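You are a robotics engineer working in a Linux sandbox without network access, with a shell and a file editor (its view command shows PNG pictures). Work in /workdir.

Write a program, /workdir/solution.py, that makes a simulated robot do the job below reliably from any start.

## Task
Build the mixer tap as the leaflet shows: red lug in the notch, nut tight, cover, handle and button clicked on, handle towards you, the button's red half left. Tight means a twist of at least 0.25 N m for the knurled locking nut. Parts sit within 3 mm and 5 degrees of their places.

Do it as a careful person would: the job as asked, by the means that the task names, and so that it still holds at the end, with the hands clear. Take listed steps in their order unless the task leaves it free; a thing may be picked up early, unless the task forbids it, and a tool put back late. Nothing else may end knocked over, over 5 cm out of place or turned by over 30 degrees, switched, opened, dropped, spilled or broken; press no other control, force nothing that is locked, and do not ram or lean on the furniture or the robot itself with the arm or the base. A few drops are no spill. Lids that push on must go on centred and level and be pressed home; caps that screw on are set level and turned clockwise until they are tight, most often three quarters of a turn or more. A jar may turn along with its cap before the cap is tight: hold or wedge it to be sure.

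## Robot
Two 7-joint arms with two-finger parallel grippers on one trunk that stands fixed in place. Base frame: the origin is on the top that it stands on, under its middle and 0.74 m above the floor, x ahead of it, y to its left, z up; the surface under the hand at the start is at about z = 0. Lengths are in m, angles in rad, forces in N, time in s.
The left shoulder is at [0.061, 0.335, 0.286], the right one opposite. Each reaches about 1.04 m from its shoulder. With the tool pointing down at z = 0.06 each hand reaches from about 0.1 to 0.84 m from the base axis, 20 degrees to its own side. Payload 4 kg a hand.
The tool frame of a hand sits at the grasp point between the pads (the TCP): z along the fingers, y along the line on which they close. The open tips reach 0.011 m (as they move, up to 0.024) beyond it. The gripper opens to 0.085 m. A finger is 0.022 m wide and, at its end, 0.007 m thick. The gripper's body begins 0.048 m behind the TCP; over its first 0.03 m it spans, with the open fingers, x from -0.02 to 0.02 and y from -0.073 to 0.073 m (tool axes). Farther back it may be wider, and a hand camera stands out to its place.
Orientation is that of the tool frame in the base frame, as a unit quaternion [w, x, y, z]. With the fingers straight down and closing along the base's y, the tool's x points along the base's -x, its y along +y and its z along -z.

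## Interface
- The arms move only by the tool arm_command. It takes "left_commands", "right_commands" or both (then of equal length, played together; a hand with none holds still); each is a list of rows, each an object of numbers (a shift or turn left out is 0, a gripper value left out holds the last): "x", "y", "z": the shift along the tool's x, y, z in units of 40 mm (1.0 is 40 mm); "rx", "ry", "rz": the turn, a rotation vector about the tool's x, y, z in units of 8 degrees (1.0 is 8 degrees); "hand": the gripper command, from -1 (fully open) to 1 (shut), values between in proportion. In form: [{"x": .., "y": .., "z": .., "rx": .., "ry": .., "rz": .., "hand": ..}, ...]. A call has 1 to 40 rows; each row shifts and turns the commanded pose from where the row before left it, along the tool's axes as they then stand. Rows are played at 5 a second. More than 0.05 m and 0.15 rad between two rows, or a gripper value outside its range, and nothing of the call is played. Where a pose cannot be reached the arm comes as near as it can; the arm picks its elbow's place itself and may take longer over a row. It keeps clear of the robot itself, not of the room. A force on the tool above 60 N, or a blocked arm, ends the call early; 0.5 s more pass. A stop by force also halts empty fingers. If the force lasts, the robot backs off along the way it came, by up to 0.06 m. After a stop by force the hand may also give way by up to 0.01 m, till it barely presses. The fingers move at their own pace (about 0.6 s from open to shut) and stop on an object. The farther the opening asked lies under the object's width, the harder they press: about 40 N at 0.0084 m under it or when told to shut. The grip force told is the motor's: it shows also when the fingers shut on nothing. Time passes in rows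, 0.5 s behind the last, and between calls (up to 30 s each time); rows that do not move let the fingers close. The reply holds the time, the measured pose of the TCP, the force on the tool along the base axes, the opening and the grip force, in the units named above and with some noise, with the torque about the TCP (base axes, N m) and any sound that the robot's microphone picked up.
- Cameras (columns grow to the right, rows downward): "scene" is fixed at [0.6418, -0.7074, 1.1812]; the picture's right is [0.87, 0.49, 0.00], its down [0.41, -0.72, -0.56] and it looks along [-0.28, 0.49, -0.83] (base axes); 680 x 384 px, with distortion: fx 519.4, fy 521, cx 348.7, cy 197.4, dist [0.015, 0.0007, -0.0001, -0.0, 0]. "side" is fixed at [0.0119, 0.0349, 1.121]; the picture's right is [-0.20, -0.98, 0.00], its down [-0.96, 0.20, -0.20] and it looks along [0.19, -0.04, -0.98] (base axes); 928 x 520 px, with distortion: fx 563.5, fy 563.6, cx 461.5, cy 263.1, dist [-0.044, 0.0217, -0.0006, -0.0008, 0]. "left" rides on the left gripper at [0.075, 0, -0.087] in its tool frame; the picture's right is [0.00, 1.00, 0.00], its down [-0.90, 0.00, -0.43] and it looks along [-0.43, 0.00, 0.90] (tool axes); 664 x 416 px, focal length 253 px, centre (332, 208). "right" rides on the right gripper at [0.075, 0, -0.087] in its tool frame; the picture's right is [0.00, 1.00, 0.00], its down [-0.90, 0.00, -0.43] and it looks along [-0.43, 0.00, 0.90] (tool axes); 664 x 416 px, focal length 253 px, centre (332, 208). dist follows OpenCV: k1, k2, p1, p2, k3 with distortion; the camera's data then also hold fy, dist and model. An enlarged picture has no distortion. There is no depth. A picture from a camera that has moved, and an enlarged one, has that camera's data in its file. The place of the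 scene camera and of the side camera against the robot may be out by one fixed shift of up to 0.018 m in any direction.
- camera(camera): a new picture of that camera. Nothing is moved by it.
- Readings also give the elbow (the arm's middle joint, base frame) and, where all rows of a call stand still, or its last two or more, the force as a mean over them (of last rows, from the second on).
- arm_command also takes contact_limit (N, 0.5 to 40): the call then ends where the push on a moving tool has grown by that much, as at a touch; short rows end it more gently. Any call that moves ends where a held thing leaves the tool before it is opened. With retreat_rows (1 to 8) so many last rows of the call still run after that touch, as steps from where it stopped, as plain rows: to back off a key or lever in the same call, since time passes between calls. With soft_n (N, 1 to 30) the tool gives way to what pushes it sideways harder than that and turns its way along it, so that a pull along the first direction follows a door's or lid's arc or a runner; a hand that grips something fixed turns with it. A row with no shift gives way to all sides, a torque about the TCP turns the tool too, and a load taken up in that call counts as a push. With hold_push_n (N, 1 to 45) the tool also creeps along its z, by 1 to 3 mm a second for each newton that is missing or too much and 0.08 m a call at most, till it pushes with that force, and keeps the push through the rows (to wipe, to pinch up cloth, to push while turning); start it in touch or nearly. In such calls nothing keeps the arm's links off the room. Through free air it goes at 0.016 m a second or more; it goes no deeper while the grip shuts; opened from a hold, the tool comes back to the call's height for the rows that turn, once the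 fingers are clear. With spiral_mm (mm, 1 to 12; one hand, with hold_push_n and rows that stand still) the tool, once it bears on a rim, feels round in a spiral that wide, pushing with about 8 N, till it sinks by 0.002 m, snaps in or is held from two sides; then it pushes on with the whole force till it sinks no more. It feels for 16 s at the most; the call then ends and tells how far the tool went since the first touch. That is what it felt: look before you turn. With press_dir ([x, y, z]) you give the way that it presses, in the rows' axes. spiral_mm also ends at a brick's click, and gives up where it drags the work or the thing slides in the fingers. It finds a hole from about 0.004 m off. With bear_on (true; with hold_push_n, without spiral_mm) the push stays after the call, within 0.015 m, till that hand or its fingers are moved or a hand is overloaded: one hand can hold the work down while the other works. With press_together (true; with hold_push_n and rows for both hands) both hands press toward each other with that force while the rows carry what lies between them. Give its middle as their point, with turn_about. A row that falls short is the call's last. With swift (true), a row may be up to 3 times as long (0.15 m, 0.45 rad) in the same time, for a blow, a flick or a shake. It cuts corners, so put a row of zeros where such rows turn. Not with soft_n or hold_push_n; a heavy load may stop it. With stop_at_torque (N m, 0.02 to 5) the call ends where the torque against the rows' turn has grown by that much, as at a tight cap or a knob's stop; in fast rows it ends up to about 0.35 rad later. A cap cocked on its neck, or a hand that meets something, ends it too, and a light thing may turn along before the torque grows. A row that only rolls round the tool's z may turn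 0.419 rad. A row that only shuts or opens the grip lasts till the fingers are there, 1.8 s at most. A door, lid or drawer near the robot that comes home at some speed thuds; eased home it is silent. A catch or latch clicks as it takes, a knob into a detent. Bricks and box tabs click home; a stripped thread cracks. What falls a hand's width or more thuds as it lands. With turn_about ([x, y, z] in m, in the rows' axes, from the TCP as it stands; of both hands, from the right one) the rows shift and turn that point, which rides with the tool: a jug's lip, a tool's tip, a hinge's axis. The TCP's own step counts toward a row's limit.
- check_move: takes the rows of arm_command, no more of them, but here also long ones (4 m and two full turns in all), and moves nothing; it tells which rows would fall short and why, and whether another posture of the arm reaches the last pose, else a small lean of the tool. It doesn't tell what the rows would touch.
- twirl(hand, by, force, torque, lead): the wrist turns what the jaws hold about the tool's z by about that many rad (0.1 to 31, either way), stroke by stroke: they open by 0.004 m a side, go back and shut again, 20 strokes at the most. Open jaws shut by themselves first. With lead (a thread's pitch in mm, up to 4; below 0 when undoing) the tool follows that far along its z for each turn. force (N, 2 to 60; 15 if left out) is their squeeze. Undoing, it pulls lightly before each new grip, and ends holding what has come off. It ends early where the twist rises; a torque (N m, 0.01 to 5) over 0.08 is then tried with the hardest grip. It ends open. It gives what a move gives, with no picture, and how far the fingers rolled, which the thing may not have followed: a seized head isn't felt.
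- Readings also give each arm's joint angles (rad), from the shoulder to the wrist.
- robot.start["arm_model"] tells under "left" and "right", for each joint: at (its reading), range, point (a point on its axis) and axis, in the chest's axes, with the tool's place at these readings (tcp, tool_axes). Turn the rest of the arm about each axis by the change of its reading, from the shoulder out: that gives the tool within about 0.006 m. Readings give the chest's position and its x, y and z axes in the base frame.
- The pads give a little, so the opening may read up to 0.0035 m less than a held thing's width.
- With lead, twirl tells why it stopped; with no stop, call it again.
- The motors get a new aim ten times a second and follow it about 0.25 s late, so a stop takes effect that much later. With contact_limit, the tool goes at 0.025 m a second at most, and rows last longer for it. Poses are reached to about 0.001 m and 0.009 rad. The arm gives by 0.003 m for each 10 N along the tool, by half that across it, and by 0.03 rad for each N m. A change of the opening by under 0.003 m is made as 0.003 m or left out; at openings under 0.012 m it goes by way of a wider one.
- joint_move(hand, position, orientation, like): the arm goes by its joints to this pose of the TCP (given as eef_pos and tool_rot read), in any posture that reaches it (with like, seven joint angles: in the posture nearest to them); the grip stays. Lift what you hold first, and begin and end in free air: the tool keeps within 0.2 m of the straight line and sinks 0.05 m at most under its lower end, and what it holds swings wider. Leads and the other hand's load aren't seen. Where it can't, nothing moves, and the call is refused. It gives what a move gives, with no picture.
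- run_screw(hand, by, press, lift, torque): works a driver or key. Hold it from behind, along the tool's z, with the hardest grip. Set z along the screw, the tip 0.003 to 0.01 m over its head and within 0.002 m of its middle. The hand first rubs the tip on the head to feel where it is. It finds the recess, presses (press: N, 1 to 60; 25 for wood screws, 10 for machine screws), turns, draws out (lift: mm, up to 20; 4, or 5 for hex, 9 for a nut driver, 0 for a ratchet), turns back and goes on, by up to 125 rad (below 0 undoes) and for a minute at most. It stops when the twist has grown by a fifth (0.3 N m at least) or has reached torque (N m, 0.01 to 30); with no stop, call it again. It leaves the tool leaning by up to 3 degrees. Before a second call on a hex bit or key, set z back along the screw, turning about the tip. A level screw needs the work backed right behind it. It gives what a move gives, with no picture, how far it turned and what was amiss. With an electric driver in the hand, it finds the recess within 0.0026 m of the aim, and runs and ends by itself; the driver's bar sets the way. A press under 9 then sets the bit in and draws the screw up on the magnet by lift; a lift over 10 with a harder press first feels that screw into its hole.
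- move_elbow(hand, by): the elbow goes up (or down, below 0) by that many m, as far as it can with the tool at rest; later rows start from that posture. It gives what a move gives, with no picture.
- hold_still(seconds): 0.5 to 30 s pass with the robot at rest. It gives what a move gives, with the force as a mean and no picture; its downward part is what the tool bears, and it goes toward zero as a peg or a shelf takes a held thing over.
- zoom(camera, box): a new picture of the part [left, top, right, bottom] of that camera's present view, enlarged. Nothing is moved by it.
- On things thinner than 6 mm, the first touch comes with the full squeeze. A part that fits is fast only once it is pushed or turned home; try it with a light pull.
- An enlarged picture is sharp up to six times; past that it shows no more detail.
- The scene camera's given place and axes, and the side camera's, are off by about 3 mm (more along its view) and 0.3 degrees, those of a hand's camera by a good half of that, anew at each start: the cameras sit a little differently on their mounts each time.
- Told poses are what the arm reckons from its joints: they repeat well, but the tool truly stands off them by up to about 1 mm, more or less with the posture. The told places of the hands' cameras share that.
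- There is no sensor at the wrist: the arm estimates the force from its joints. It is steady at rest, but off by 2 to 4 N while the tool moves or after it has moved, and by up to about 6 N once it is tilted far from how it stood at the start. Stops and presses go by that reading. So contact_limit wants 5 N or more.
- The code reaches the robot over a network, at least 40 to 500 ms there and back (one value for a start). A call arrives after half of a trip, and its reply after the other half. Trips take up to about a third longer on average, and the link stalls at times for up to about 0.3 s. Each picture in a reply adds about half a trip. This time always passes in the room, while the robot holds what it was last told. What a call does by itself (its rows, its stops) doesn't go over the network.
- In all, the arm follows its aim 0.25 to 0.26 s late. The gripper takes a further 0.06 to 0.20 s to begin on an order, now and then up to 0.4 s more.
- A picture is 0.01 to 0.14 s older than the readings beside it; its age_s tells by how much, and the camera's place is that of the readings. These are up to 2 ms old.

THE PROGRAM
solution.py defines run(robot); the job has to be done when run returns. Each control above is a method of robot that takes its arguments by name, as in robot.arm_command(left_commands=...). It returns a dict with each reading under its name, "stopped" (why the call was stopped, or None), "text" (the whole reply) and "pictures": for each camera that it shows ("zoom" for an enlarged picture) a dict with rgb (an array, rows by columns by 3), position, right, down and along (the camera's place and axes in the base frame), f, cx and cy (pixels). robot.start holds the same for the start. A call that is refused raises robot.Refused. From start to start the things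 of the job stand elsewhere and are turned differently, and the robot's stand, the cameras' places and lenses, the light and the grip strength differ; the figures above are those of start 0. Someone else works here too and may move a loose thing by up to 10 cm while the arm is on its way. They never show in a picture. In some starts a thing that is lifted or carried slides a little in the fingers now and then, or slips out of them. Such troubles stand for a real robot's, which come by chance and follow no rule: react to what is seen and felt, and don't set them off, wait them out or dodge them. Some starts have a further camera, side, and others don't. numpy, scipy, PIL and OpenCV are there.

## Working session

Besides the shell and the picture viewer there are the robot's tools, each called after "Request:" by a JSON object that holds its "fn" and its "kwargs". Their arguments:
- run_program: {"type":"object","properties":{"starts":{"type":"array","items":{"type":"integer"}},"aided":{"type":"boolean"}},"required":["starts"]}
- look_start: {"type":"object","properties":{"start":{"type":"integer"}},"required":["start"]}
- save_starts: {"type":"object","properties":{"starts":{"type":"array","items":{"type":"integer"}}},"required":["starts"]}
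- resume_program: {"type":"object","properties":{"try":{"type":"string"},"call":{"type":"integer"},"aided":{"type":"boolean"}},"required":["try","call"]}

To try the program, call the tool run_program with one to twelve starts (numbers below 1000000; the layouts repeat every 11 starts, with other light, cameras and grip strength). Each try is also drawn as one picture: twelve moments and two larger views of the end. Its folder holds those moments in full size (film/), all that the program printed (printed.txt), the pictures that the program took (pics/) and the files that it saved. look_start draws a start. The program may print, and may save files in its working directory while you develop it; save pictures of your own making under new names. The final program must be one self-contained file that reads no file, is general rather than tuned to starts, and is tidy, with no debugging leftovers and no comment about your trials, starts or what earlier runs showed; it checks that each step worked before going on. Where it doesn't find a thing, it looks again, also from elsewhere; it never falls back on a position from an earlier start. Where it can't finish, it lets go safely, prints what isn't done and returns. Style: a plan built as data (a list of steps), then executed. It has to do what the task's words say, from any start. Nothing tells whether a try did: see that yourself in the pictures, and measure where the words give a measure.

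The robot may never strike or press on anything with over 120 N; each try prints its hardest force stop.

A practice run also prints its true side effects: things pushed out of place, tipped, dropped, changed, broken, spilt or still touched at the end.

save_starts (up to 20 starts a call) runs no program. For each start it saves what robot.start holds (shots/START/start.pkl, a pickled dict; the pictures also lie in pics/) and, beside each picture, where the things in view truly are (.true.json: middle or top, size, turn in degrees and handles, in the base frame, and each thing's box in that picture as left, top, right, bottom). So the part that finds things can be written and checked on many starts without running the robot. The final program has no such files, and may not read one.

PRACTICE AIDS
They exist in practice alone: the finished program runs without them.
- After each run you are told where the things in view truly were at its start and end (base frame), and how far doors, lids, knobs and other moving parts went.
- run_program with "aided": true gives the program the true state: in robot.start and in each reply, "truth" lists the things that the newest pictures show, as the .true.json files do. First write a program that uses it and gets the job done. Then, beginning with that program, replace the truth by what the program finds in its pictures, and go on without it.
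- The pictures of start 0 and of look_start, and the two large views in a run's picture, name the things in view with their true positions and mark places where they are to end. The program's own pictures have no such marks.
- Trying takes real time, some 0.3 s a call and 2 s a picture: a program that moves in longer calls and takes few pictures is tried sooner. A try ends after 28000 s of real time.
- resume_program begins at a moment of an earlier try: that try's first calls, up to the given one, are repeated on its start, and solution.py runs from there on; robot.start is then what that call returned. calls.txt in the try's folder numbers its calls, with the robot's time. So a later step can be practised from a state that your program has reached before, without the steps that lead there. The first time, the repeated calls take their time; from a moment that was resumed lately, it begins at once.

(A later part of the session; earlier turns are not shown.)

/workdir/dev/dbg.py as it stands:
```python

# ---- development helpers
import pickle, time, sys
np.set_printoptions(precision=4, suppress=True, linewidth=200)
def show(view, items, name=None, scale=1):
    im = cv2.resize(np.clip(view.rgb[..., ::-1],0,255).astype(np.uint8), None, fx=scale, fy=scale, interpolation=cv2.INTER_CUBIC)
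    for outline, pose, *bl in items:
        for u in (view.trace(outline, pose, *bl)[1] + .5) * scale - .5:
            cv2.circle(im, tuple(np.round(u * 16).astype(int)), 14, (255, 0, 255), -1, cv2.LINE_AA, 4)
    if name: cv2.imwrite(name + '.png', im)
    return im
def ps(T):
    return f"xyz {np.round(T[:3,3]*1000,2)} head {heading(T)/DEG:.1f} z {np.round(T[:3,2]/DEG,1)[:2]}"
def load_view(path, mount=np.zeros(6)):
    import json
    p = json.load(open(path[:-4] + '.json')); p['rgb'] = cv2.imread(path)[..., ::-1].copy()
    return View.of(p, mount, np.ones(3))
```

Request:
{"fn": "run_program", "kwargs": {"starts": [50,51,52,53,54,55,56,57]}}

```text
start 50: the program ran to its end; ended at 693 s after 432 calls; force stops 0; side effects: none; picture: runs/046_start50/film.png
truly, at the start (base frame, m): base gasket middle [0.169, 0.175, 0.016], turned -112.0 degrees; plinth ring middle [0.399, -0.036, 0.007], turned 57.0 degrees; slide ring middle [0.137, 0.095, 0.016], turned -112.0 degrees; swivel spout middle [0.177, -0.188, 0.036], turned 171.0 degrees; slide ring middle [0.105, 0.015, 0.016], turned -112.0 degrees; valve cartridge middle [0.025, 0.22, 0.036], turned 59.0 degrees; knurled locking nut middle [0.364, 0.297, 0.008], turned -145.0 degrees; dome cover middle [0.434, -0.34, 0.012], turned 90.0 degrees; tap handle middle [0.317, -0.245, 0.017], turned 87.0 degrees; hot and cold button middle [0.366, -0.141, 0.006], turned 46.0 degrees; tap carton middle [0.63, 0.42, 0.035], turned -86.0 degrees; mixer tap leaflet middle [0.588, 0.048, 0.133], turned -87.0 degrees
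truly, at the end (base frame, m): base gasket middle [0.255, -0.05, 0.032], turned 167.0 degrees; plinth ring middle [0.255, -0.05, 0.041], turned 49.0 degrees; slide ring middle [0.255, -0.05, 0.05], turned -118.0 degrees; swivel spout middle [0.177, -0.051, 0.086], turned -89.0 degrees; slide ring middle [0.254, -0.05, 0.105], turned 137.0 degrees; valve cartridge middle [0.253, -0.05, 0.116], turned -90.0 degrees; knurled locking nut middle [0.255, -0.05, 0.115], turned 135.0 degrees; dome cover middle [0.255, -0.05, 0.12], turned -165.0 degrees; tap handle middle [0.22, -0.05, 0.153], turned -90.0 degrees; hot and cold button middle [0.255, -0.05, 0.164], turned -89.0 degrees; ring rest middle [0.138, 0.093, 0.007], turned -113.0 degrees; mixer tap leaflet middle [0.588, 0.048, 0.133], turned -87.0 degrees; prop block middle [0.225, -0.373, 0.017], turned -90.0 degrees
The tap is built.

start 51: the program ran to its end; ended at 693 s after 455 calls; force stops 0; side effects: none; picture: runs/046_start51/film.png
truly, at the start (base frame, m): base gasket middle [0.404, 0.308, 0.016], turned -118.0 degrees; plinth ring middle [0.132, 0.243, 0.007], turned 76.0 degrees; slide ring middle [0.364, 0.232, 0.016], turned -118.0 degrees; swivel spout middle [-0.072, 0.119, 0.025], turned -33.0 degrees; slide ring middle [0.324, 0.156, 0.016], turned -118.0 degrees; valve cartridge middle [0.446, 0.14, 0.036], turned 169.0 degrees; knurled locking nut middle [0.329, 0.354, 0.008], turned -90.0 degrees; dome cover middle [0.071, -0.191, 0.012], turned -142.0 degrees; tap handle middle [0.238, -0.029, 0.017], turned 165.0 degrees; hot and cold button middle [0.098, -0.09, 0.006], turned 118.0 degrees; mixer tap leaflet middle [0.424, -0.089, 0.133], turned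 -136.0 degrees; ring rest middle [0.364, 0.232, 0.007], turned -118.0 degrees
truly, at the end (base frame, m): base gasket middle [0.181, 0.103, 0.032], turned 148.0 degrees; plinth ring middle [0.18, 0.102, 0.041], turned 46.0 degrees; slide ring middle [0.18, 0.103, 0.105], turned -84.0 degrees; swivel spout middle [0.125, 0.157, 0.086], turned -135.0 degrees; slide ring middle [0.18, 0.103, 0.049], turned -119.0 degrees; valve cartridge middle [0.179, 0.104, 0.116], turned -135.0 degrees; knurled locking nut middle [0.18, 0.102, 0.115], turned -158.0 degrees; dome cover middle [0.18, 0.102, 0.12], turned 174.0 degrees; tap handle middle [0.156, 0.128, 0.153], turned -136.0 degrees; hot and cold button middle [0.18, 0.103, 0.164], turned -135.0 degrees; ring rest middle [0.366, 0.232, 0.007], turned -118.0 degrees; mixer tap leaflet middle [0.424, -0.089, 0.133], turned -136.0 degrees; hose carton middle [0.12, -0.502, 0.025], turned -140.0 degrees; prop block middle [-0.069, -0.105, 0.017], turned -135.0 degrees
plinth ring on the gasket: the part slipped out of the fingers
cartridge in, its red lug in the notch: the part slipped out of the fingers
The tap is built.

start 52: the program ran to its end; ended at 699 s after 416 calls; force stops 0; side effects: none; picture: runs/046_start52/film.png
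truly, at the start (base frame, m): base gasket middle [0.214, 0.234, 0.016], turned -91.0 degrees; plinth ring middle [0.412, 0.079, 0.007], turned 0.0 degrees; slide ring middle [0.213, 0.148, 0.016], turned -91.0 degrees; swivel spout middle [0.083, -0.157, 0.025], turned -178.0 degrees; slide ring middle [0.212, 0.062, 0.016], turned -91.0 degrees; valve cartridge middle [0.294, 0.062, 0.036], turned 72.0 degrees; knurled locking nut middle [0.147, -0.017, 0.008], turned 103.0 degrees; dome cover middle [0.278, -0.321, 0.012], turned -118.0 degrees; tap handle middle [0.345, -0.195, 0.017], turned -155.0 degrees; hot and cold button middle [0.417, -0.357, 0.006], turned -107.0 degrees; mixer tap leaflet middle [0.588, -0.047, 0.133], turned -82.0 degrees; ring rest middle [0.213, 0.148, 0.007], turned -91.0 degrees; tap carton middle [0.63, 0.37, 0.035], turned -86.0 degrees
truly, at the end (base frame, m): base gasket middle [0.256, -0.1, 0.032], turned -36.0 degrees; plinth ring middle [0.256, -0.1, 0.041], turned -61.0 degrees; slide ring middle [0.254, -0.099, 0.105], turned -152.0 degrees; swivel spout middle [0.177, -0.099, 0.086], turned -91.0 degrees; slide ring middle [0.255, -0.099, 0.049], turned -166.0 degrees; valve cartridge middle [0.254, -0.1, 0.116], turned -90.0 degrees; knurled locking nut middle [0.255, -0.1, 0.115], turned 53.0 degrees; dome cover middle [0.255, -0.1, 0.12], turned -73.0 degrees; tap handle middle [0.221, -0.1, 0.153], turned -90.0 degrees; hot and cold button middle [0.256, -0.1, 0.164], turned -90.0 degrees; ring rest middle [0.213, 0.148, 0.007], turned -91.0 degrees; mixer tap leaflet middle [0.588, -0.047, 0.133], turned -82.0 degrees; prop block middle [0.225, -0.423, 0.017], turned -90.0 degrees
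The tap is built.

start 53: the program ran to its end; ended at 4567 s after 4326 calls; force stops 0; side effects: none; picture: runs/046_start53/film.png
truly, at the start (base frame, m): base gasket middle [0.17, 0.272, 0.016], turned -77.0 degrees; plinth ring middle [0.115, -0.091, 0.007], turned -124.0 degrees; slide ring middle [0.189, 0.188, 0.016], turned -77.0 degrees; swivel spout middle [0.222, -0.285, 0.025], turned 15.0 degrees; slide ring middle [0.208, 0.104, 0.016], turned -77.0 degrees; valve cartridge middle [0.107, 0.022, 0.036], turned -150.0 degrees; knurled locking nut middle [0.317, 0.183, 0.008], turned 71.0 degrees; dome cover middle [0.411, -0.333, 0.012], turned -119.0 degrees; tap handle middle [0.312, -0.291, 0.017], turned 2.0 degrees; hot and cold button middle [0.367, -0.241, 0.006], turned -15.0 degrees; mixer tap leaflet middle [0.503, -0.03, 0.133], turned -87.0 degrees; ring rest middle [0.189, 0.188, 0.007], turned -77.0 degrees; tap carton middle [0.63, 0.37, 0.035], turned -86.0 degrees
truly, at the end (base frame, m): base gasket middle [0.255, -0.1, 0.032], turned -38.0 degrees; plinth ring middle [0.255, -0.099, 0.041], turned -82.0 degrees; slide ring middle [0.254, -0.1, 0.105], turned 178.0 degrees; swivel spout middle [0.177, -0.098, 0.087], turned -92.0 degrees; slide ring middle [0.255, -0.1, 0.049], turned 1.0 degrees; valve cartridge middle [0.254, -0.101, 0.116], turned -90.0 degrees; knurled locking nut middle [0.255, -0.1, 0.115], turned 81.0 degrees; dome cover middle [0.255, -0.1, 0.12], turned -29.0 degrees; tap handle middle [0.221, -0.1, 0.153], turned -92.0 degrees; hot and cold button middle [0.377, -0.026, 0.01], turned 177.0 degrees; mixer tap leaflet middle [0.503, -0.03, 0.133], turned -87.0 degrees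; ring rest middle [0.189, 0.186, 0.007], turned -77.0 degrees; prop block middle [0.225, -0.423, 0.017], turned -90.0 degrees
button clicked on, red half left: the button isn't in the fingers
button clicked on, red half left: the button isn't to be seen on the tap
button clicked on, red half left: the button isn't where it was seen
button clicked on, red half left: the button isn't where it was seen
button clicked on, red half left: the button isn't where it was seen
button clicked on, red half left: the button isn't where it was seen
button clicked on, red half left: the button isn't where it was seen
button clicked on, red half left: the button isn't where it was seen
button clicked on, red half left: the button isn't where it was seen
button clicked on, red half left: the button isn't where it was seen
Not done: button clicked on, red half left

start 54: the program ran to its end; ended at 764 s after 398 calls; force stops 0; side effects: none; picture: runs/046_start54/film.png
truly, at the start (base frame, m): base gasket middle [0.255, 0.562, 0.016], turned -58.0 degrees; plinth ring middle [0.407, 0.288, 0.007], turned 74.0 degrees; slide ring middle [0.3, 0.489, 0.016], turned -58.0 degrees; swivel spout middle [0.195, 0.16, 0.036], turned 25.0 degrees; slide ring middle [0.344, 0.416, 0.016], turned -58.0 degrees; valve cartridge middle [0.073, 0.448, 0.036], turned -72.0 degrees; knurled locking nut middle [0.051, 0.224, 0.008], turned 114.0 degrees; dome cover middle [0.289, 0.01, 0.012], turned 171.0 degrees; tap handle middle [0.391, 0.168, 0.017], turned 129.0 degrees; hot and cold button middle [0.419, 0.073, 0.006], turned -150.0 degrees; mixer tap leaflet middle [0.566, 0.234, 0.133], turned -91.0 degrees; prop block middle [0.225, -0.123, 0.017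], turned -90.0 degrees; ring rest middle [0.3, 0.489, 0.007], turned -58.0 degrees
truly, at the end (base frame, m): base gasket middle [0.254, 0.2, 0.032], turned 133.0 degrees; plinth ring middle [0.255, 0.2, 0.041], turned 88.0 degrees; slide ring middle [0.254, 0.201, 0.104], turned -119.0 degrees; swivel spout middle [0.177, 0.201, 0.087], turned -91.0 degrees; slide ring middle [0.255, 0.2, 0.049], turned -31.0 degrees; valve cartridge middle [0.253, 0.2, 0.116], turned -90.0 degrees; knurled locking nut middle [0.255, 0.2, 0.115], turned 33.0 degrees; dome cover middle [0.255, 0.2, 0.12], turned 142.0 degrees; tap handle middle [0.22, 0.2, 0.153], turned -90.0 degrees; hot and cold button middle [0.255, 0.2, 0.164], turned -89.0 degrees; mixer tap leaflet middle [0.566, 0.234, 0.133], turned -91.0 degrees; ring rest middle [0.299, 0.49, 0.007], turned -59.0 degrees; prop block middle [0.225, -0.123, 0.017], turned -90.0 degrees
The tap is built.

start 55: the program ran to its end; ended at 612 s after 358 calls; force stops 0; side effects: none; picture: runs/046_start55/film.png
truly, at the start (base frame, m): base gasket middle [0.3, 0.277, 0.016], turned -103.0 degrees; plinth ring middle [0.454, 0.182, 0.007], turned -124.0 degrees; slide ring middle [0.281, 0.193, 0.016], turned -103.0 degrees; swivel spout middle [0.135, -0.094, 0.025], turned 175.0 degrees; slide ring middle [0.262, 0.109, 0.016], turned -103.0 degrees; valve cartridge middle [0.385, -0.094, 0.036], turned 128.0 degrees; knurled locking nut middle [0.179, 0.221, 0.008], turned -7.0 degrees; dome cover middle [0.334, -0.371, 0.012], turned 140.0 degrees; tap handle middle [0.205, -0.274, 0.017], turned 72.0 degrees; hot and cold button middle [0.342, -0.294, 0.006], turned -140.0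 degrees; tap carton middle [0.63, 0.37, 0.035], turned -86.0 degrees; mixer tap leaflet middle [0.596, -0.152, 0.133], turned -97.0 degrees; ring rest middle [0.281, 0.193, 0.007], turned -103.0 degrees
truly, at the end (base frame, m): base gasket middle [0.254, -0.1, 0.032], turned -133.0 degrees; plinth ring middle [0.255, -0.1, 0.041], turned 145.0 degrees; slide ring middle [0.255, -0.1, 0.105], turned -103.0 degrees; swivel spout middle [0.177, -0.099, 0.086], turned -91.0 degrees; slide ring middle [0.255, -0.1, 0.05], turned 163.0 degrees; valve cartridge middle [0.254, -0.1, 0.116], turned -90.0 degrees; knurled locking nut middle [0.255, -0.1, 0.115], turned -37.0 degrees; dome cover middle [0.255, -0.1, 0.12], turned 155.0 degrees; tap handle middle [0.221, -0.101, 0.153], turned -89.0 degrees; hot and cold button middle [0.256, -0.1, 0.164], turned -90.0 degrees; prop block middle [0.225, -0.423, 0.017], turned -90.0 degrees; mixer tap leaflet middle [0.596, -0.152, 0.133], turned -97.0 degrees; ring rest middle [0.277, 0.194, 0.007], turned -104.0 degrees
The tap is built.

start 56: the program ran to its end; ended at 842 s after 420 calls; force stops 0; side effects: none; picture: runs/046_start56/film.png
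truly, at the start (base frame, m): base gasket middle [0.168, 0.331, 0.016], turned -85.0 degrees; plinth ring middle [0.076, 0.201, 0.007], turned -134.0 degrees; slide ring middle [0.175, 0.245, 0.016], turned -85.0 degrees; swivel spout middle [0.372, -0.063, 0.025], turned -178.0 degrees; slide ring middle [0.183, 0.16, 0.016], turned -85.0 degrees; valve cartridge middle [0.252, 0.268, 0.036], turned -156.0 degrees; knurled locking nut middle [0.305, 0.115, 0.008], turned -144.0 degrees; dome cover middle [0.295, -0.397, 0.012], turned -138.0 degrees; tap handle middle [0.18, -0.289, 0.017], turned 110.0 degrees; hot and cold button middle [0.416, -0.338, 0.006], turned -84.0 degrees; mixer tap leaflet middle [0.543, -0.056, 0.133], turned -98.0 degrees; tap carton middle [0.58, 0.42, 0.035], turned -86.0 degrees
truly, at the end (base frame, m): base gasket middle [0.206, -0.05, 0.032], turned -27.0 degrees; plinth ring middle [0.205, -0.05, 0.041], turned 68.0 degrees; slide ring middle [0.204, -0.051, 0.105], turned -178.0 degrees; swivel spout middle [0.127, -0.05, 0.086], turned -90.0 degrees; slide ring middle [0.205, -0.049, 0.049], turned -18.0 degrees; valve cartridge middle [0.204, -0.049, 0.116], turned -90.0 degrees; knurled locking nut middle [0.205, -0.05, 0.115], turned -122.0 degrees; dome cover middle [0.205, -0.05, 0.12], turned -62.0 degrees; tap handle middle [0.171, -0.05, 0.153], turned -89.0 degrees; hot and cold button middle [0.206, -0.049, 0.164], turned -90.0 degrees; mixer tap leaflet middle [0.543, -0.056, 0.133], turned -98.0 degrees; ring rest middle [0.177, 0.247, 0.007], turned -85.0 degrees; prop block middle [0.175, -0.373, 0.017], turned -90.0 degrees
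nut tight: the part slipped out of the fingers
The tap is built.

start 57: the program ran to its end; ended at 678 s after 435 calls; force stops 0; side effects: none; picture: runs/046_start57/film.png
truly, at the start (base frame, m): base gasket middle [0.237, 0.341, 0.016], turned -94.0 degrees; plinth ring middle [0.321, 0.293, 0.007], turned -143.0 degrees; slide ring middle [0.231, 0.255, 0.016], turned -94.0 degrees; swivel spout middle [0.105, -0.189, 0.025], turned -102.0 degrees; slide ring middle [0.224, 0.17, 0.016], turned -94.0 degrees; valve cartridge middle [0.136, -0.012, 0.036], turned -70.0 degrees; knurled locking nut middle [0.013, 0.151, 0.008], turned -5.0 degrees; dome cover middle [0.329, -0.289, 0.012], turned 167.0 degrees; tap handle middle [0.337, -0.177, 0.017], turned 97.0 degrees; hot and cold button middle [0.4, -0.307, 0.006], turned 163.0 degrees; mixer tap leaflet middle [0.518, 0.094, 0.133], turned -85.0 degrees; tap carton middle [0.63, 0.47, 0.035], turned -86.0 degrees; ring rest middle [0.231, 0.255, 0.007], turned -94.0 degrees
truly, at the end (base frame, m): base gasket middle [0.255, 0.001, 0.032], turned -127.0 degrees; plinth ring middle [0.255, 0.0, 0.041], turned 159.0 degrees; slide ring middle [0.255, 0.0, 0.105], turned -119.0 degrees; swivel spout middle [0.177, -0.001, 0.086], turned -90.0 degrees; slide ring middle [0.255, 0.0, 0.049], turned -134.0 degrees; valve cartridge middle [0.254, 0.0, 0.116], turned -90.0 degrees; knurled locking nut middle [0.255, 0.0, 0.115], turned -88.0 degrees; dome cover middle [0.255, 0.0, 0.12], turned -45.0 degrees; tap handle middle [0.221, -0.001, 0.153], turned -89.0 degrees; hot and cold button middle [0.256, 0.0, 0.164], turned -89.0 degrees; mixer tap leaflet middle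 [0.518, 0.094, 0.133], turned -85.0 degrees; ring rest middle [0.232, 0.256, 0.007], turned -95.0 degrees; prop block middle [0.225, -0.323, 0.017], turned -90.0 degrees
The tap is built.
```

```bash
cd /workdir; ls; ls src dev; wc -l src/*; cat mk.sh build.sh
```

```text
build.sh
dev
mk.sh
my
pics
runs
shots
solution.py
src
src_bak_ctx5
src_old1
src_old2
start0
dev:
base0.py
dbg.py
e2.py
e3.py
ed.py
explore1.py
g1.py
g2.py
geo.py
hooks.py
lib.py
mont.py
o1.py
o2.py
off.py
prof.py
sum.sh
t1.py
t10.py
t11.py
t12.py
t13.py
t14.py
t15.py
t16.py
t17.py
t18.py
t2.py
t3.py
t4.py
t5.py
t6.py
t7.py
t8.py
t9.py
x1.py
x2.py
x3.py
x4.py
x5.py
xlib.py
y1.py
y2.py
y3.py
z1.py
z2.py

src:
10_head.py
15_colour.py
20_vision.py
30_parts.py
40_arm.py
50_room.py
60_mover.py
70_scout.py
80_hands.py
85_job.py
90_plan.py
  113 src/10_head.py
   64 src/15_colour.py
  192 src/20_vision.py
  281 src/30_parts.py
  228 src/40_arm.py
  115 src/50_room.py
   62 src/60_mover.py
  223 src/70_scout.py
  174 src/80_hands.py
  170 src/85_job.py
   55 src/90_plan.py
 1677 total
#!/bin/bash
# dev build; extra python lines as arguments
cd /workdir; cat src/[1-9]*.py dev/dbg.py dev/hooks.py > solution.py; for l in "$@"; do echo "$l" >> solution.py; done; python3 -m py_compile solution.py && rm -rf __pycache__; python3 -m pyflakes solution.py 2>/dev/null | head
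#!/bin/bash
# usage: build.sh files...  -> solution.py
cd /workdir; cat "$@" > solution.py; python3 -m py_compile solution.py && rm -rf __pycache__
```

```bash
cd /workdir; cat src/10_head.py src/15_colour.py src/20_vision.py
```

```text
"""Builds the mixer tap of the leaflet with two arms and their hand cameras.

Poses are 4x4 matrices in the base frame. A part's own frame has its origin in the middle of its
underside, z along its axis and x towards its mark: the lug, the spout's nose, the lever, the red half.
"""
from dataclasses import dataclass, replace
from functools import cached_property
from itertools import product

import cv2
import numpy as np
from scipy.optimize import least_squares
from scipy.spatial.transform import Rotation

MM = 1e-3
DEG = np.pi / 180
UP = np.array([0.0, 0.0, 1.0])


class Setback(Exception):
    """A move or a check failed; the step may be tried again."""


class Dropped(Setback):
    """The part isn't in the fingers any more."""


class Missing(Setback):
    """A thing wasn't seen from anywhere."""


# ---------------------------------------------------------------- geometry

def frame(position=(0, 0, 0), rotation=np.eye(3)):
    pose = np.eye(4)
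    pose[:3, :3], pose[:3, 3] = rotation, position
    return pose


def twist(six):
    """The pose for a shift (first three values) and a rotation vector (last three)."""
    return frame(six[:3], Rotation.from_rotvec(six[3:]).as_matrix())


def spin(axis, angle):
    """Rotation matrices about axis 0, 1 or 2, for one angle or an array of them."""
    angle = np.asarray(angle, float)
    i, j = (axis + 1) % 3, (axis + 2) % 3
    matrix = np.zeros(angle.shape + (3, 3))
    matrix[..., axis, axis] = 1
    matrix[..., i, i] = matrix[..., j, j] = np.cos(angle)
    matrix[..., j, i], matrix[..., i, j] = np.sin(angle), -np.sin(angle)
    return matrix


def turned(angle, axis=2):
    return frame(rotation=spin(axis, angle))


def raised(pose, height):
    return frame(UP * height) @ pose


def at_least(poses, height):
    lifted = np.array(poses)
    lifted[..., 2, 3] = np.maximum(lifted[..., 2, 3], height)
    return lifted


def carried(pose, points):
    return np.atleast_2d(points) @ np.swapaxes(pose[..., :3, :3], -1, -2) + pose[..., None, :3, 3]


def unit(vectors):
    return vectors / np.maximum(np.linalg.norm(vectors, axis=-1, keepdims=True), 1e-12)


def wrapped(angle, period=2 * np.pi):
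    return (angle + period / 2) % period - period / 2


def heading(pose):
    return np.arctan2(pose[1, 0], pose[0, 0])


def tilt(pose):
    return np.arccos(np.clip(pose[2, 2], -1, 1))


def apart(a, b):
    """Distance and angle between two poses."""
    return np.linalg.norm(a[:3, 3] - b[:3, 3]), Rotation.from_matrix(a[:3, :3].T @ b[:3, :3]).magnitude()


def halfway(a, b):
    return frame((a[:3, 3] + b[:3, 3]) / 2, Rotation.from_matrix([a[:3, :3], b[:3, :3]]).mean().as_matrix())


def circle(radius, height=0.0, count=72):
    angles = np.linspace(0, 2 * np.pi, count, endpoint=False)
    return np.column_stack([radius * np.cos(angles), radius * np.sin(angles), np.full(count, height)])


def hand_down(position, yaw, pitch=0.0, roll=0.0):
    """The tool pointing down, its camera on the side given by yaw; pitch leans the wrist away from that side."""
    return frame(position, spin(2, yaw) @ np.diag([1.0, -1.0, -1.0]) @ spin(1, pitch) @ spin(0, roll))


def grid(*values):
    """Every combination of the values, one array for each."""
    return [axis.ravel() for axis in np.meshgrid(*values, indexing="ij")]


# ---------------------------------------------------------------- colours

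TABLE_COLOUR = np.array([84.0, 100.0, 89.5])


def hues(colours):
    """By how much green outweighs red, and blue (log ratios)."""
    logs = np.log(colours + 4)
    return logs[..., 1] - logs[..., 0], logs[..., 1] - logs[..., 2]


def ramp(values, zero, one):
    return np.clip((values - zero) / (one - zero), 0, 1)


def colour_gain(rgb, otherwise):
    """The gain that gives the green table its standard colour, if enough of it is in the picture."""
    smooth = cv2.GaussianBlur(rgb.astype(np.float32), (0, 0), 1.5)
    a, b = hues(smooth)
    green = (a > 0) & (b > 0) & (a + b > 0.23) & (a + b < 0.6) & (smooth[..., 1] > 45)
    return TABLE_COLOUR / np.median(smooth[green], axis=0) if green.mean() > 0.1 else otherwise


def table(colours):
    a, b = hues(colours)
    return ramp(np.hypot(np.minimum(a - 0.17, (a - 0.17) / 2), (b - 0.11) / 1.5), 0.11, 0.06) * ramp(b, 0.03, 0.06)


def steel(colours):
    a, b = hues(colours)
    return ramp(np.hypot(a, b / 1.5), 0.25, 0.15) * (1 - table(colours)) * (colours[..., 1] > 0)


def white(colours):
    return steel(colours) * ramp(colours[..., 1], 90, 140)


def black(colours):
    return steel(colours) * ramp(colours[..., 1], 110, 80)


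def brass(colours):
    a, b = hues(colours)
    return ramp(b, 0.06, 0.2) * ramp(a, 0.12, 0.04)


def wood(colours):
    a, b = hues(colours)
    return ramp(b, 0.04, 0.14) * ramp(a, -0.03, -0.15)


def no_wood(colours):
    return 1 - wood(colours)


def red(colours):
    a, b = hues(colours)
    return ramp(-a - np.maximum(b, 0), 0.1, 0.5)


def blue(colours):
    return ramp(-hues(colours)[1], 0.05, 0.3)


# ---------------------------------------------------------------- pictures and edge fitting

ALL, NEAR, FAR = 0, 0.2, -0.6      # arcs of a circle, by the cosine of their ends' angle from the camera's side


@dataclass(frozen=True)
class Outline:
    """The edges that a thing shows from above, in its own frame and in mm."""
    circles: tuple = ()     # radius, height and the arc that shows
    rods: tuple = ()        # radius and end points of cylinders, which show their silhouettes
    lines: tuple = ()       # pairs of end points

    def seen_from(self, eye):
        """Points on the edges and their tangents, for a camera at eye."""
        points, tangents = [], []
        for radius, height, side in self.circles:
            ring = circle(radius * MM, height * MM, int(np.clip(3.5 * radius, 24, 84)))
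            ring = ring[np.sign(side) * (unit(ring[:, :2]) @ unit(eye[:2])) >= abs(side)]
            points.append(ring)
            tangents.append(unit(np.cross(UP, ring)))
        lines = [np.array(line) * MM for line in self.lines]
        for radius, *ends in self.rods:
            ends = np.array(ends) * MM
            axis = unit(ends[1] - ends[0])
            sight = eye - ends[0] - axis * ((eye - ends[0]) @ axis)
            share = radius * MM / np.linalg.norm(sight)
            for sign in (-1, 1) if share < 0.5 else ():
                normal = share * unit(sight) + sign * np.sqrt(1 - share ** 2) * np.cross(axis, unit(sight))
                lines.append(ends + radius * MM * normal)
        for start, end in lines:
            count = int(np.clip(np.linalg.norm(end - start) / MM, 4, 30))
            points.append(np.linspace(start, end, count))
            tangents.append(np.tile(unit(end - start), (count, 1)))
        return np.vstack(points), np.vstack(tangents)


class View:
    """An undistorted picture and the pose of the camera that took it."""

    def __init__(self, rgb, pose, f, centre):
        self.rgb, self.pose, self.f, self.centre = rgb, pose, f, np.array(centre, float)
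        self.eye, self.size = pose[:3, 3], np.array(rgb.shape[1::-1])

    @classmethod
    def of(cls, picture, mount, gain):
        axes = Rotation.from_matrix(np.column_stack([picture[key] for key in ("right", "down", "along")]))
        pose = frame(picture["position"], axes.as_matrix()) @ twist(mount)
        return cls((picture["rgb"] * gain).astype(np.float32), pose, picture["f"], (picture["cx"], picture["cy"]))

    @classmethod
    def from_above(cls, views, pixel=MM):
        """Joins pictures from one place into one that looks straight down, where level circles are round."""
        eye = views[0].eye
        half = int(1.3 * eye[2] / pixel)
        whole = cls(np.zeros((2 * half, 2 * half, 3), np.float32), hand_down(eye, 0), eye[2] / pixel, (half, half))
        for view in views:
            warp = view.lens @ view.pose[:3, :3].T @ whole.pose[:3, :3] @ np.linalg.inv(whole.lens)
            cv2.warpPerspective(view.rgb, warp, whole.rgb.shape[:2], whole.rgb,
                                cv2.INTER_LINEAR | cv2.WARP_INVERSE_MAP, cv2.BORDER_TRANSPARENT)
        return whole

    @property
    def lens(self):
        return np.array([[self.f, 0, self.centre[0]], [0, self.f, self.centre[1]], [0, 0, 1]])

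    def project(self, points):
        local = (np.asarray(points) - self.eye) @ self.pose[:3, :3]
        return self.centre + self.f * local[..., :2] / np.maximum(local[..., 2:], 1e-3)

    def ray(self, pixels):
        flat = (np.asarray(pixels, float) - self.centre) / self.f
        return np.concatenate([flat, np.ones(flat.shape[:-1] + (1,))], axis=-1) @ self.pose[:3, :3].T

    def on_level(self, pixels, height):
        rays = self.ray(pixels)
        return self.eye + rays * (height - self.eye[2]) / rays[..., 2:]

    def holds(self, pixels, margin=2):
        return np.all((pixels >= margin) & (pixels < self.size - margin), axis=-1)

    def sample(self, image, pixels):
        flat = np.asarray(pixels, np.float32).reshape(-1, np.shape(pixels)[-2], 2)
        values = cv2.remap(image, flat, None, cv2.INTER_LINEAR)
        return values.reshape(np.shape(pixels)[:-1] + image.shape[2:])

    def colours(self, points):
        return self.sample(self.smooth, self.project(points))

    @cached_property
    def smooth(self):
        return cv2.GaussianBlur(self.rgb, (0, 0), 1.0)

    @cached_property
    def bare(self):
        return table(self.smooth)

    @cached_property
    def slopes(self):
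        """The colour gradients along the columns and rows, in units of the picture's grain."""
        level = np.sqrt(self.smooth + 8)
        across, down = cv2.Sobel(level, cv2.CV_32F, 1, 0), cv2.Sobel(level, cv2.CV_32F, 0, 1)
        size = np.sqrt((across ** 2 + down ** 2).sum(-1))
        grain = max(np.percentile(size[size > 0], 35), 0.1)
        return across / grain, down / grain

    @cached_property
    def directions(self):
        """Cosine and sine of twice the edge direction, fading to zero where there is no edge."""
        across, down = self.slopes
        xx, yy, xy = (across ** 2).sum(-1), (down ** 2).sum(-1), (across * down).sum(-1)
        return cv2.GaussianBlur(np.dstack([xx - yy, 2 * xy]) / (xx + yy + 16)[..., None], (0, 0), 0.8)

    def passes(self, points, tube):
        """Whether the lines of sight to the points miss an upright tube, given as x, y, top and radius."""
        rays = self.eye - points
        below = (tube[2] - points[:, 2]) / rays[:, 2]
        nearest = np.clip(((tube[:2] - points[:, :2]) * rays[:, :2]).sum(1) / (rays[:, :2] ** 2).sum(1), 0, below)
        return (below < 0) | (np.linalg.norm((points + nearest[:, None] * rays)[:, :2] - tube[:2], axis=1) > tube[3])

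    def trace(self, outline, pose, tube=None):
        """The outline's points in view, their pixels, the normals there, and how many points aren't behind the tube."""
        points, tangents = outline.seen_from(np.linalg.solve(pose, np.append(self.eye, 1))[:3])
        points = carried(pose, points)
        pixels = self.project(points)
        along = unit(self.project(points + tangents @ pose[:3, :3].T * 1e-4) - pixels)
        unhidden = np.ones(len(points), bool) if tube is None else self.passes(points, tube)
        shown = self.holds(pixels) & unhidden
        return points[shown], pixels[shown], along[shown, ::-1] * [1, -1], unhidden.sum()

    def nearest_edges(self, pixels, normals, span):
        """For each pixel, the offset along its normal to the likeliest edge, and the trust in it (0 to 1)."""
        steps = np.arange(-span - 0.5, span + 1, 0.5)
        probes = pixels[:, None] + steps[:, None] * normals[:, None]
        across, down = (self.sample(slope, probes) for slope in self.slopes)
        nx, ny = normals[:, None, :1], normals[:, None, 1:]
        strength = np.linalg.norm(across * nx + down * ny, axis=-1)
        sideways = np.linalg.norm(down * nx - across * ny, axis=-1)
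        before, middle, after = strength[:, :-2], strength[:, 1:-1], strength[:, 2:]
        trust = (middle >= before) * (middle > after) * middle ** 2 / (middle ** 2 + 4 * sideways[:, 1:-1] ** 2 + 9)
        best = np.arange(len(pixels)), np.argmax(trust * np.exp(-0.5 * (steps[1:-1] / span) ** 2), axis=1)
        bend = np.minimum(before[best] - 2 * middle[best] + after[best], -1e-6)
        return steps[1:-1][best[1]] + np.clip(0.25 * (before[best] - after[best]) / bend, -0.5, 0.5), trust[best]


def scan(view, outline, guesses, reach, level=True, tube=None):
    """The guess, shifted by up to reach across the line of sight (or on its level), that best meets the edges."""
    distance = np.linalg.norm(guesses[0][:3, 3] - view.eye)
    span = int(np.ceil(reach * view.f / distance))
    padded = cv2.copyMakeBorder(view.directions, *[span + 1] * 4, cv2.BORDER_CONSTANT)
    windows = np.lib.stride_tricks.sliding_window_view(padded[1:, 1:], (2 * span + 1,) * 2, axis=(0, 1))
    best = (-np.inf, guesses[0])
    for guess in guesses:
        points, pixels, normals, count = view.trace(outline, guess, tube)
        if len(points) < 10:
            continue
        doubled = np.column_stack([normals[:, 0] ** 2 - normals[:, 1] ** 2, 2 * normals[:, 0] * normals[:, 1]])
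        score = np.zeros(windows.shape[3:], np.float32)
        for (column, row), (cosine, sine) in zip(np.round(pixels).astype(int), doubled.tolist()):
            score += cosine * windows[row, column, 0] + sine * windows[row, column, 1]
        _, top, _, where = cv2.minMaxLoc(score / count)
        if top > best[0]:
            middle = points.mean(0)
            pixel = view.project(middle) + np.array(where) - span
            moved = (view.on_level(pixel, middle[2]) if level
                     else view.eye + view.ray(pixel) * ((middle - view.eye) @ view.pose[:3, 2]))
            best = (top, frame(moved - middle) @ guess)
    return best[1]


def refine(view, outline, pose, doubt, tube=None, axes=np.eye(3)):
    """Fits the pose to the edges; doubt holds the spread of its shift along the axes and of its turn about them.

    Returns the pose and the share of the outline that lies on an edge.
    """
    both = np.kron(np.eye(2), axes)
    stiffness, change = both @ np.diag(1 / np.asarray(doubt, float) ** 2) @ both.T, np.zeros(6)
    for span in (4, 4, 3, 3, 2, 2, 2, 1.5):
        points, pixels, normals, _ = view.trace(outline, pose, tube)
        if len(points) < 10:
            return pose, 0.0
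        offsets, trust = view.nearest_edges(pixels, normals, span)
        pivot = points.mean(0)
        pull = np.stack([((view.project(points + step) - pixels) * normals).sum(-1) / 1e-5
                         for step in np.eye(3) * 1e-5], axis=-1)
        rows = np.hstack([pull, np.cross(points - pivot, pull)])
        weighted = rows.T * (trust / (1 + (3 * offsets / span) ** 2))
        step = np.linalg.solve(weighted @ rows + stiffness, weighted @ offsets - stiffness @ change)
        change += step
        pose = frame(pivot) @ twist(step) @ frame(-pivot) @ pose
    return pose, float(np.mean(trust * (np.abs(offsets) < 1.2)))
```

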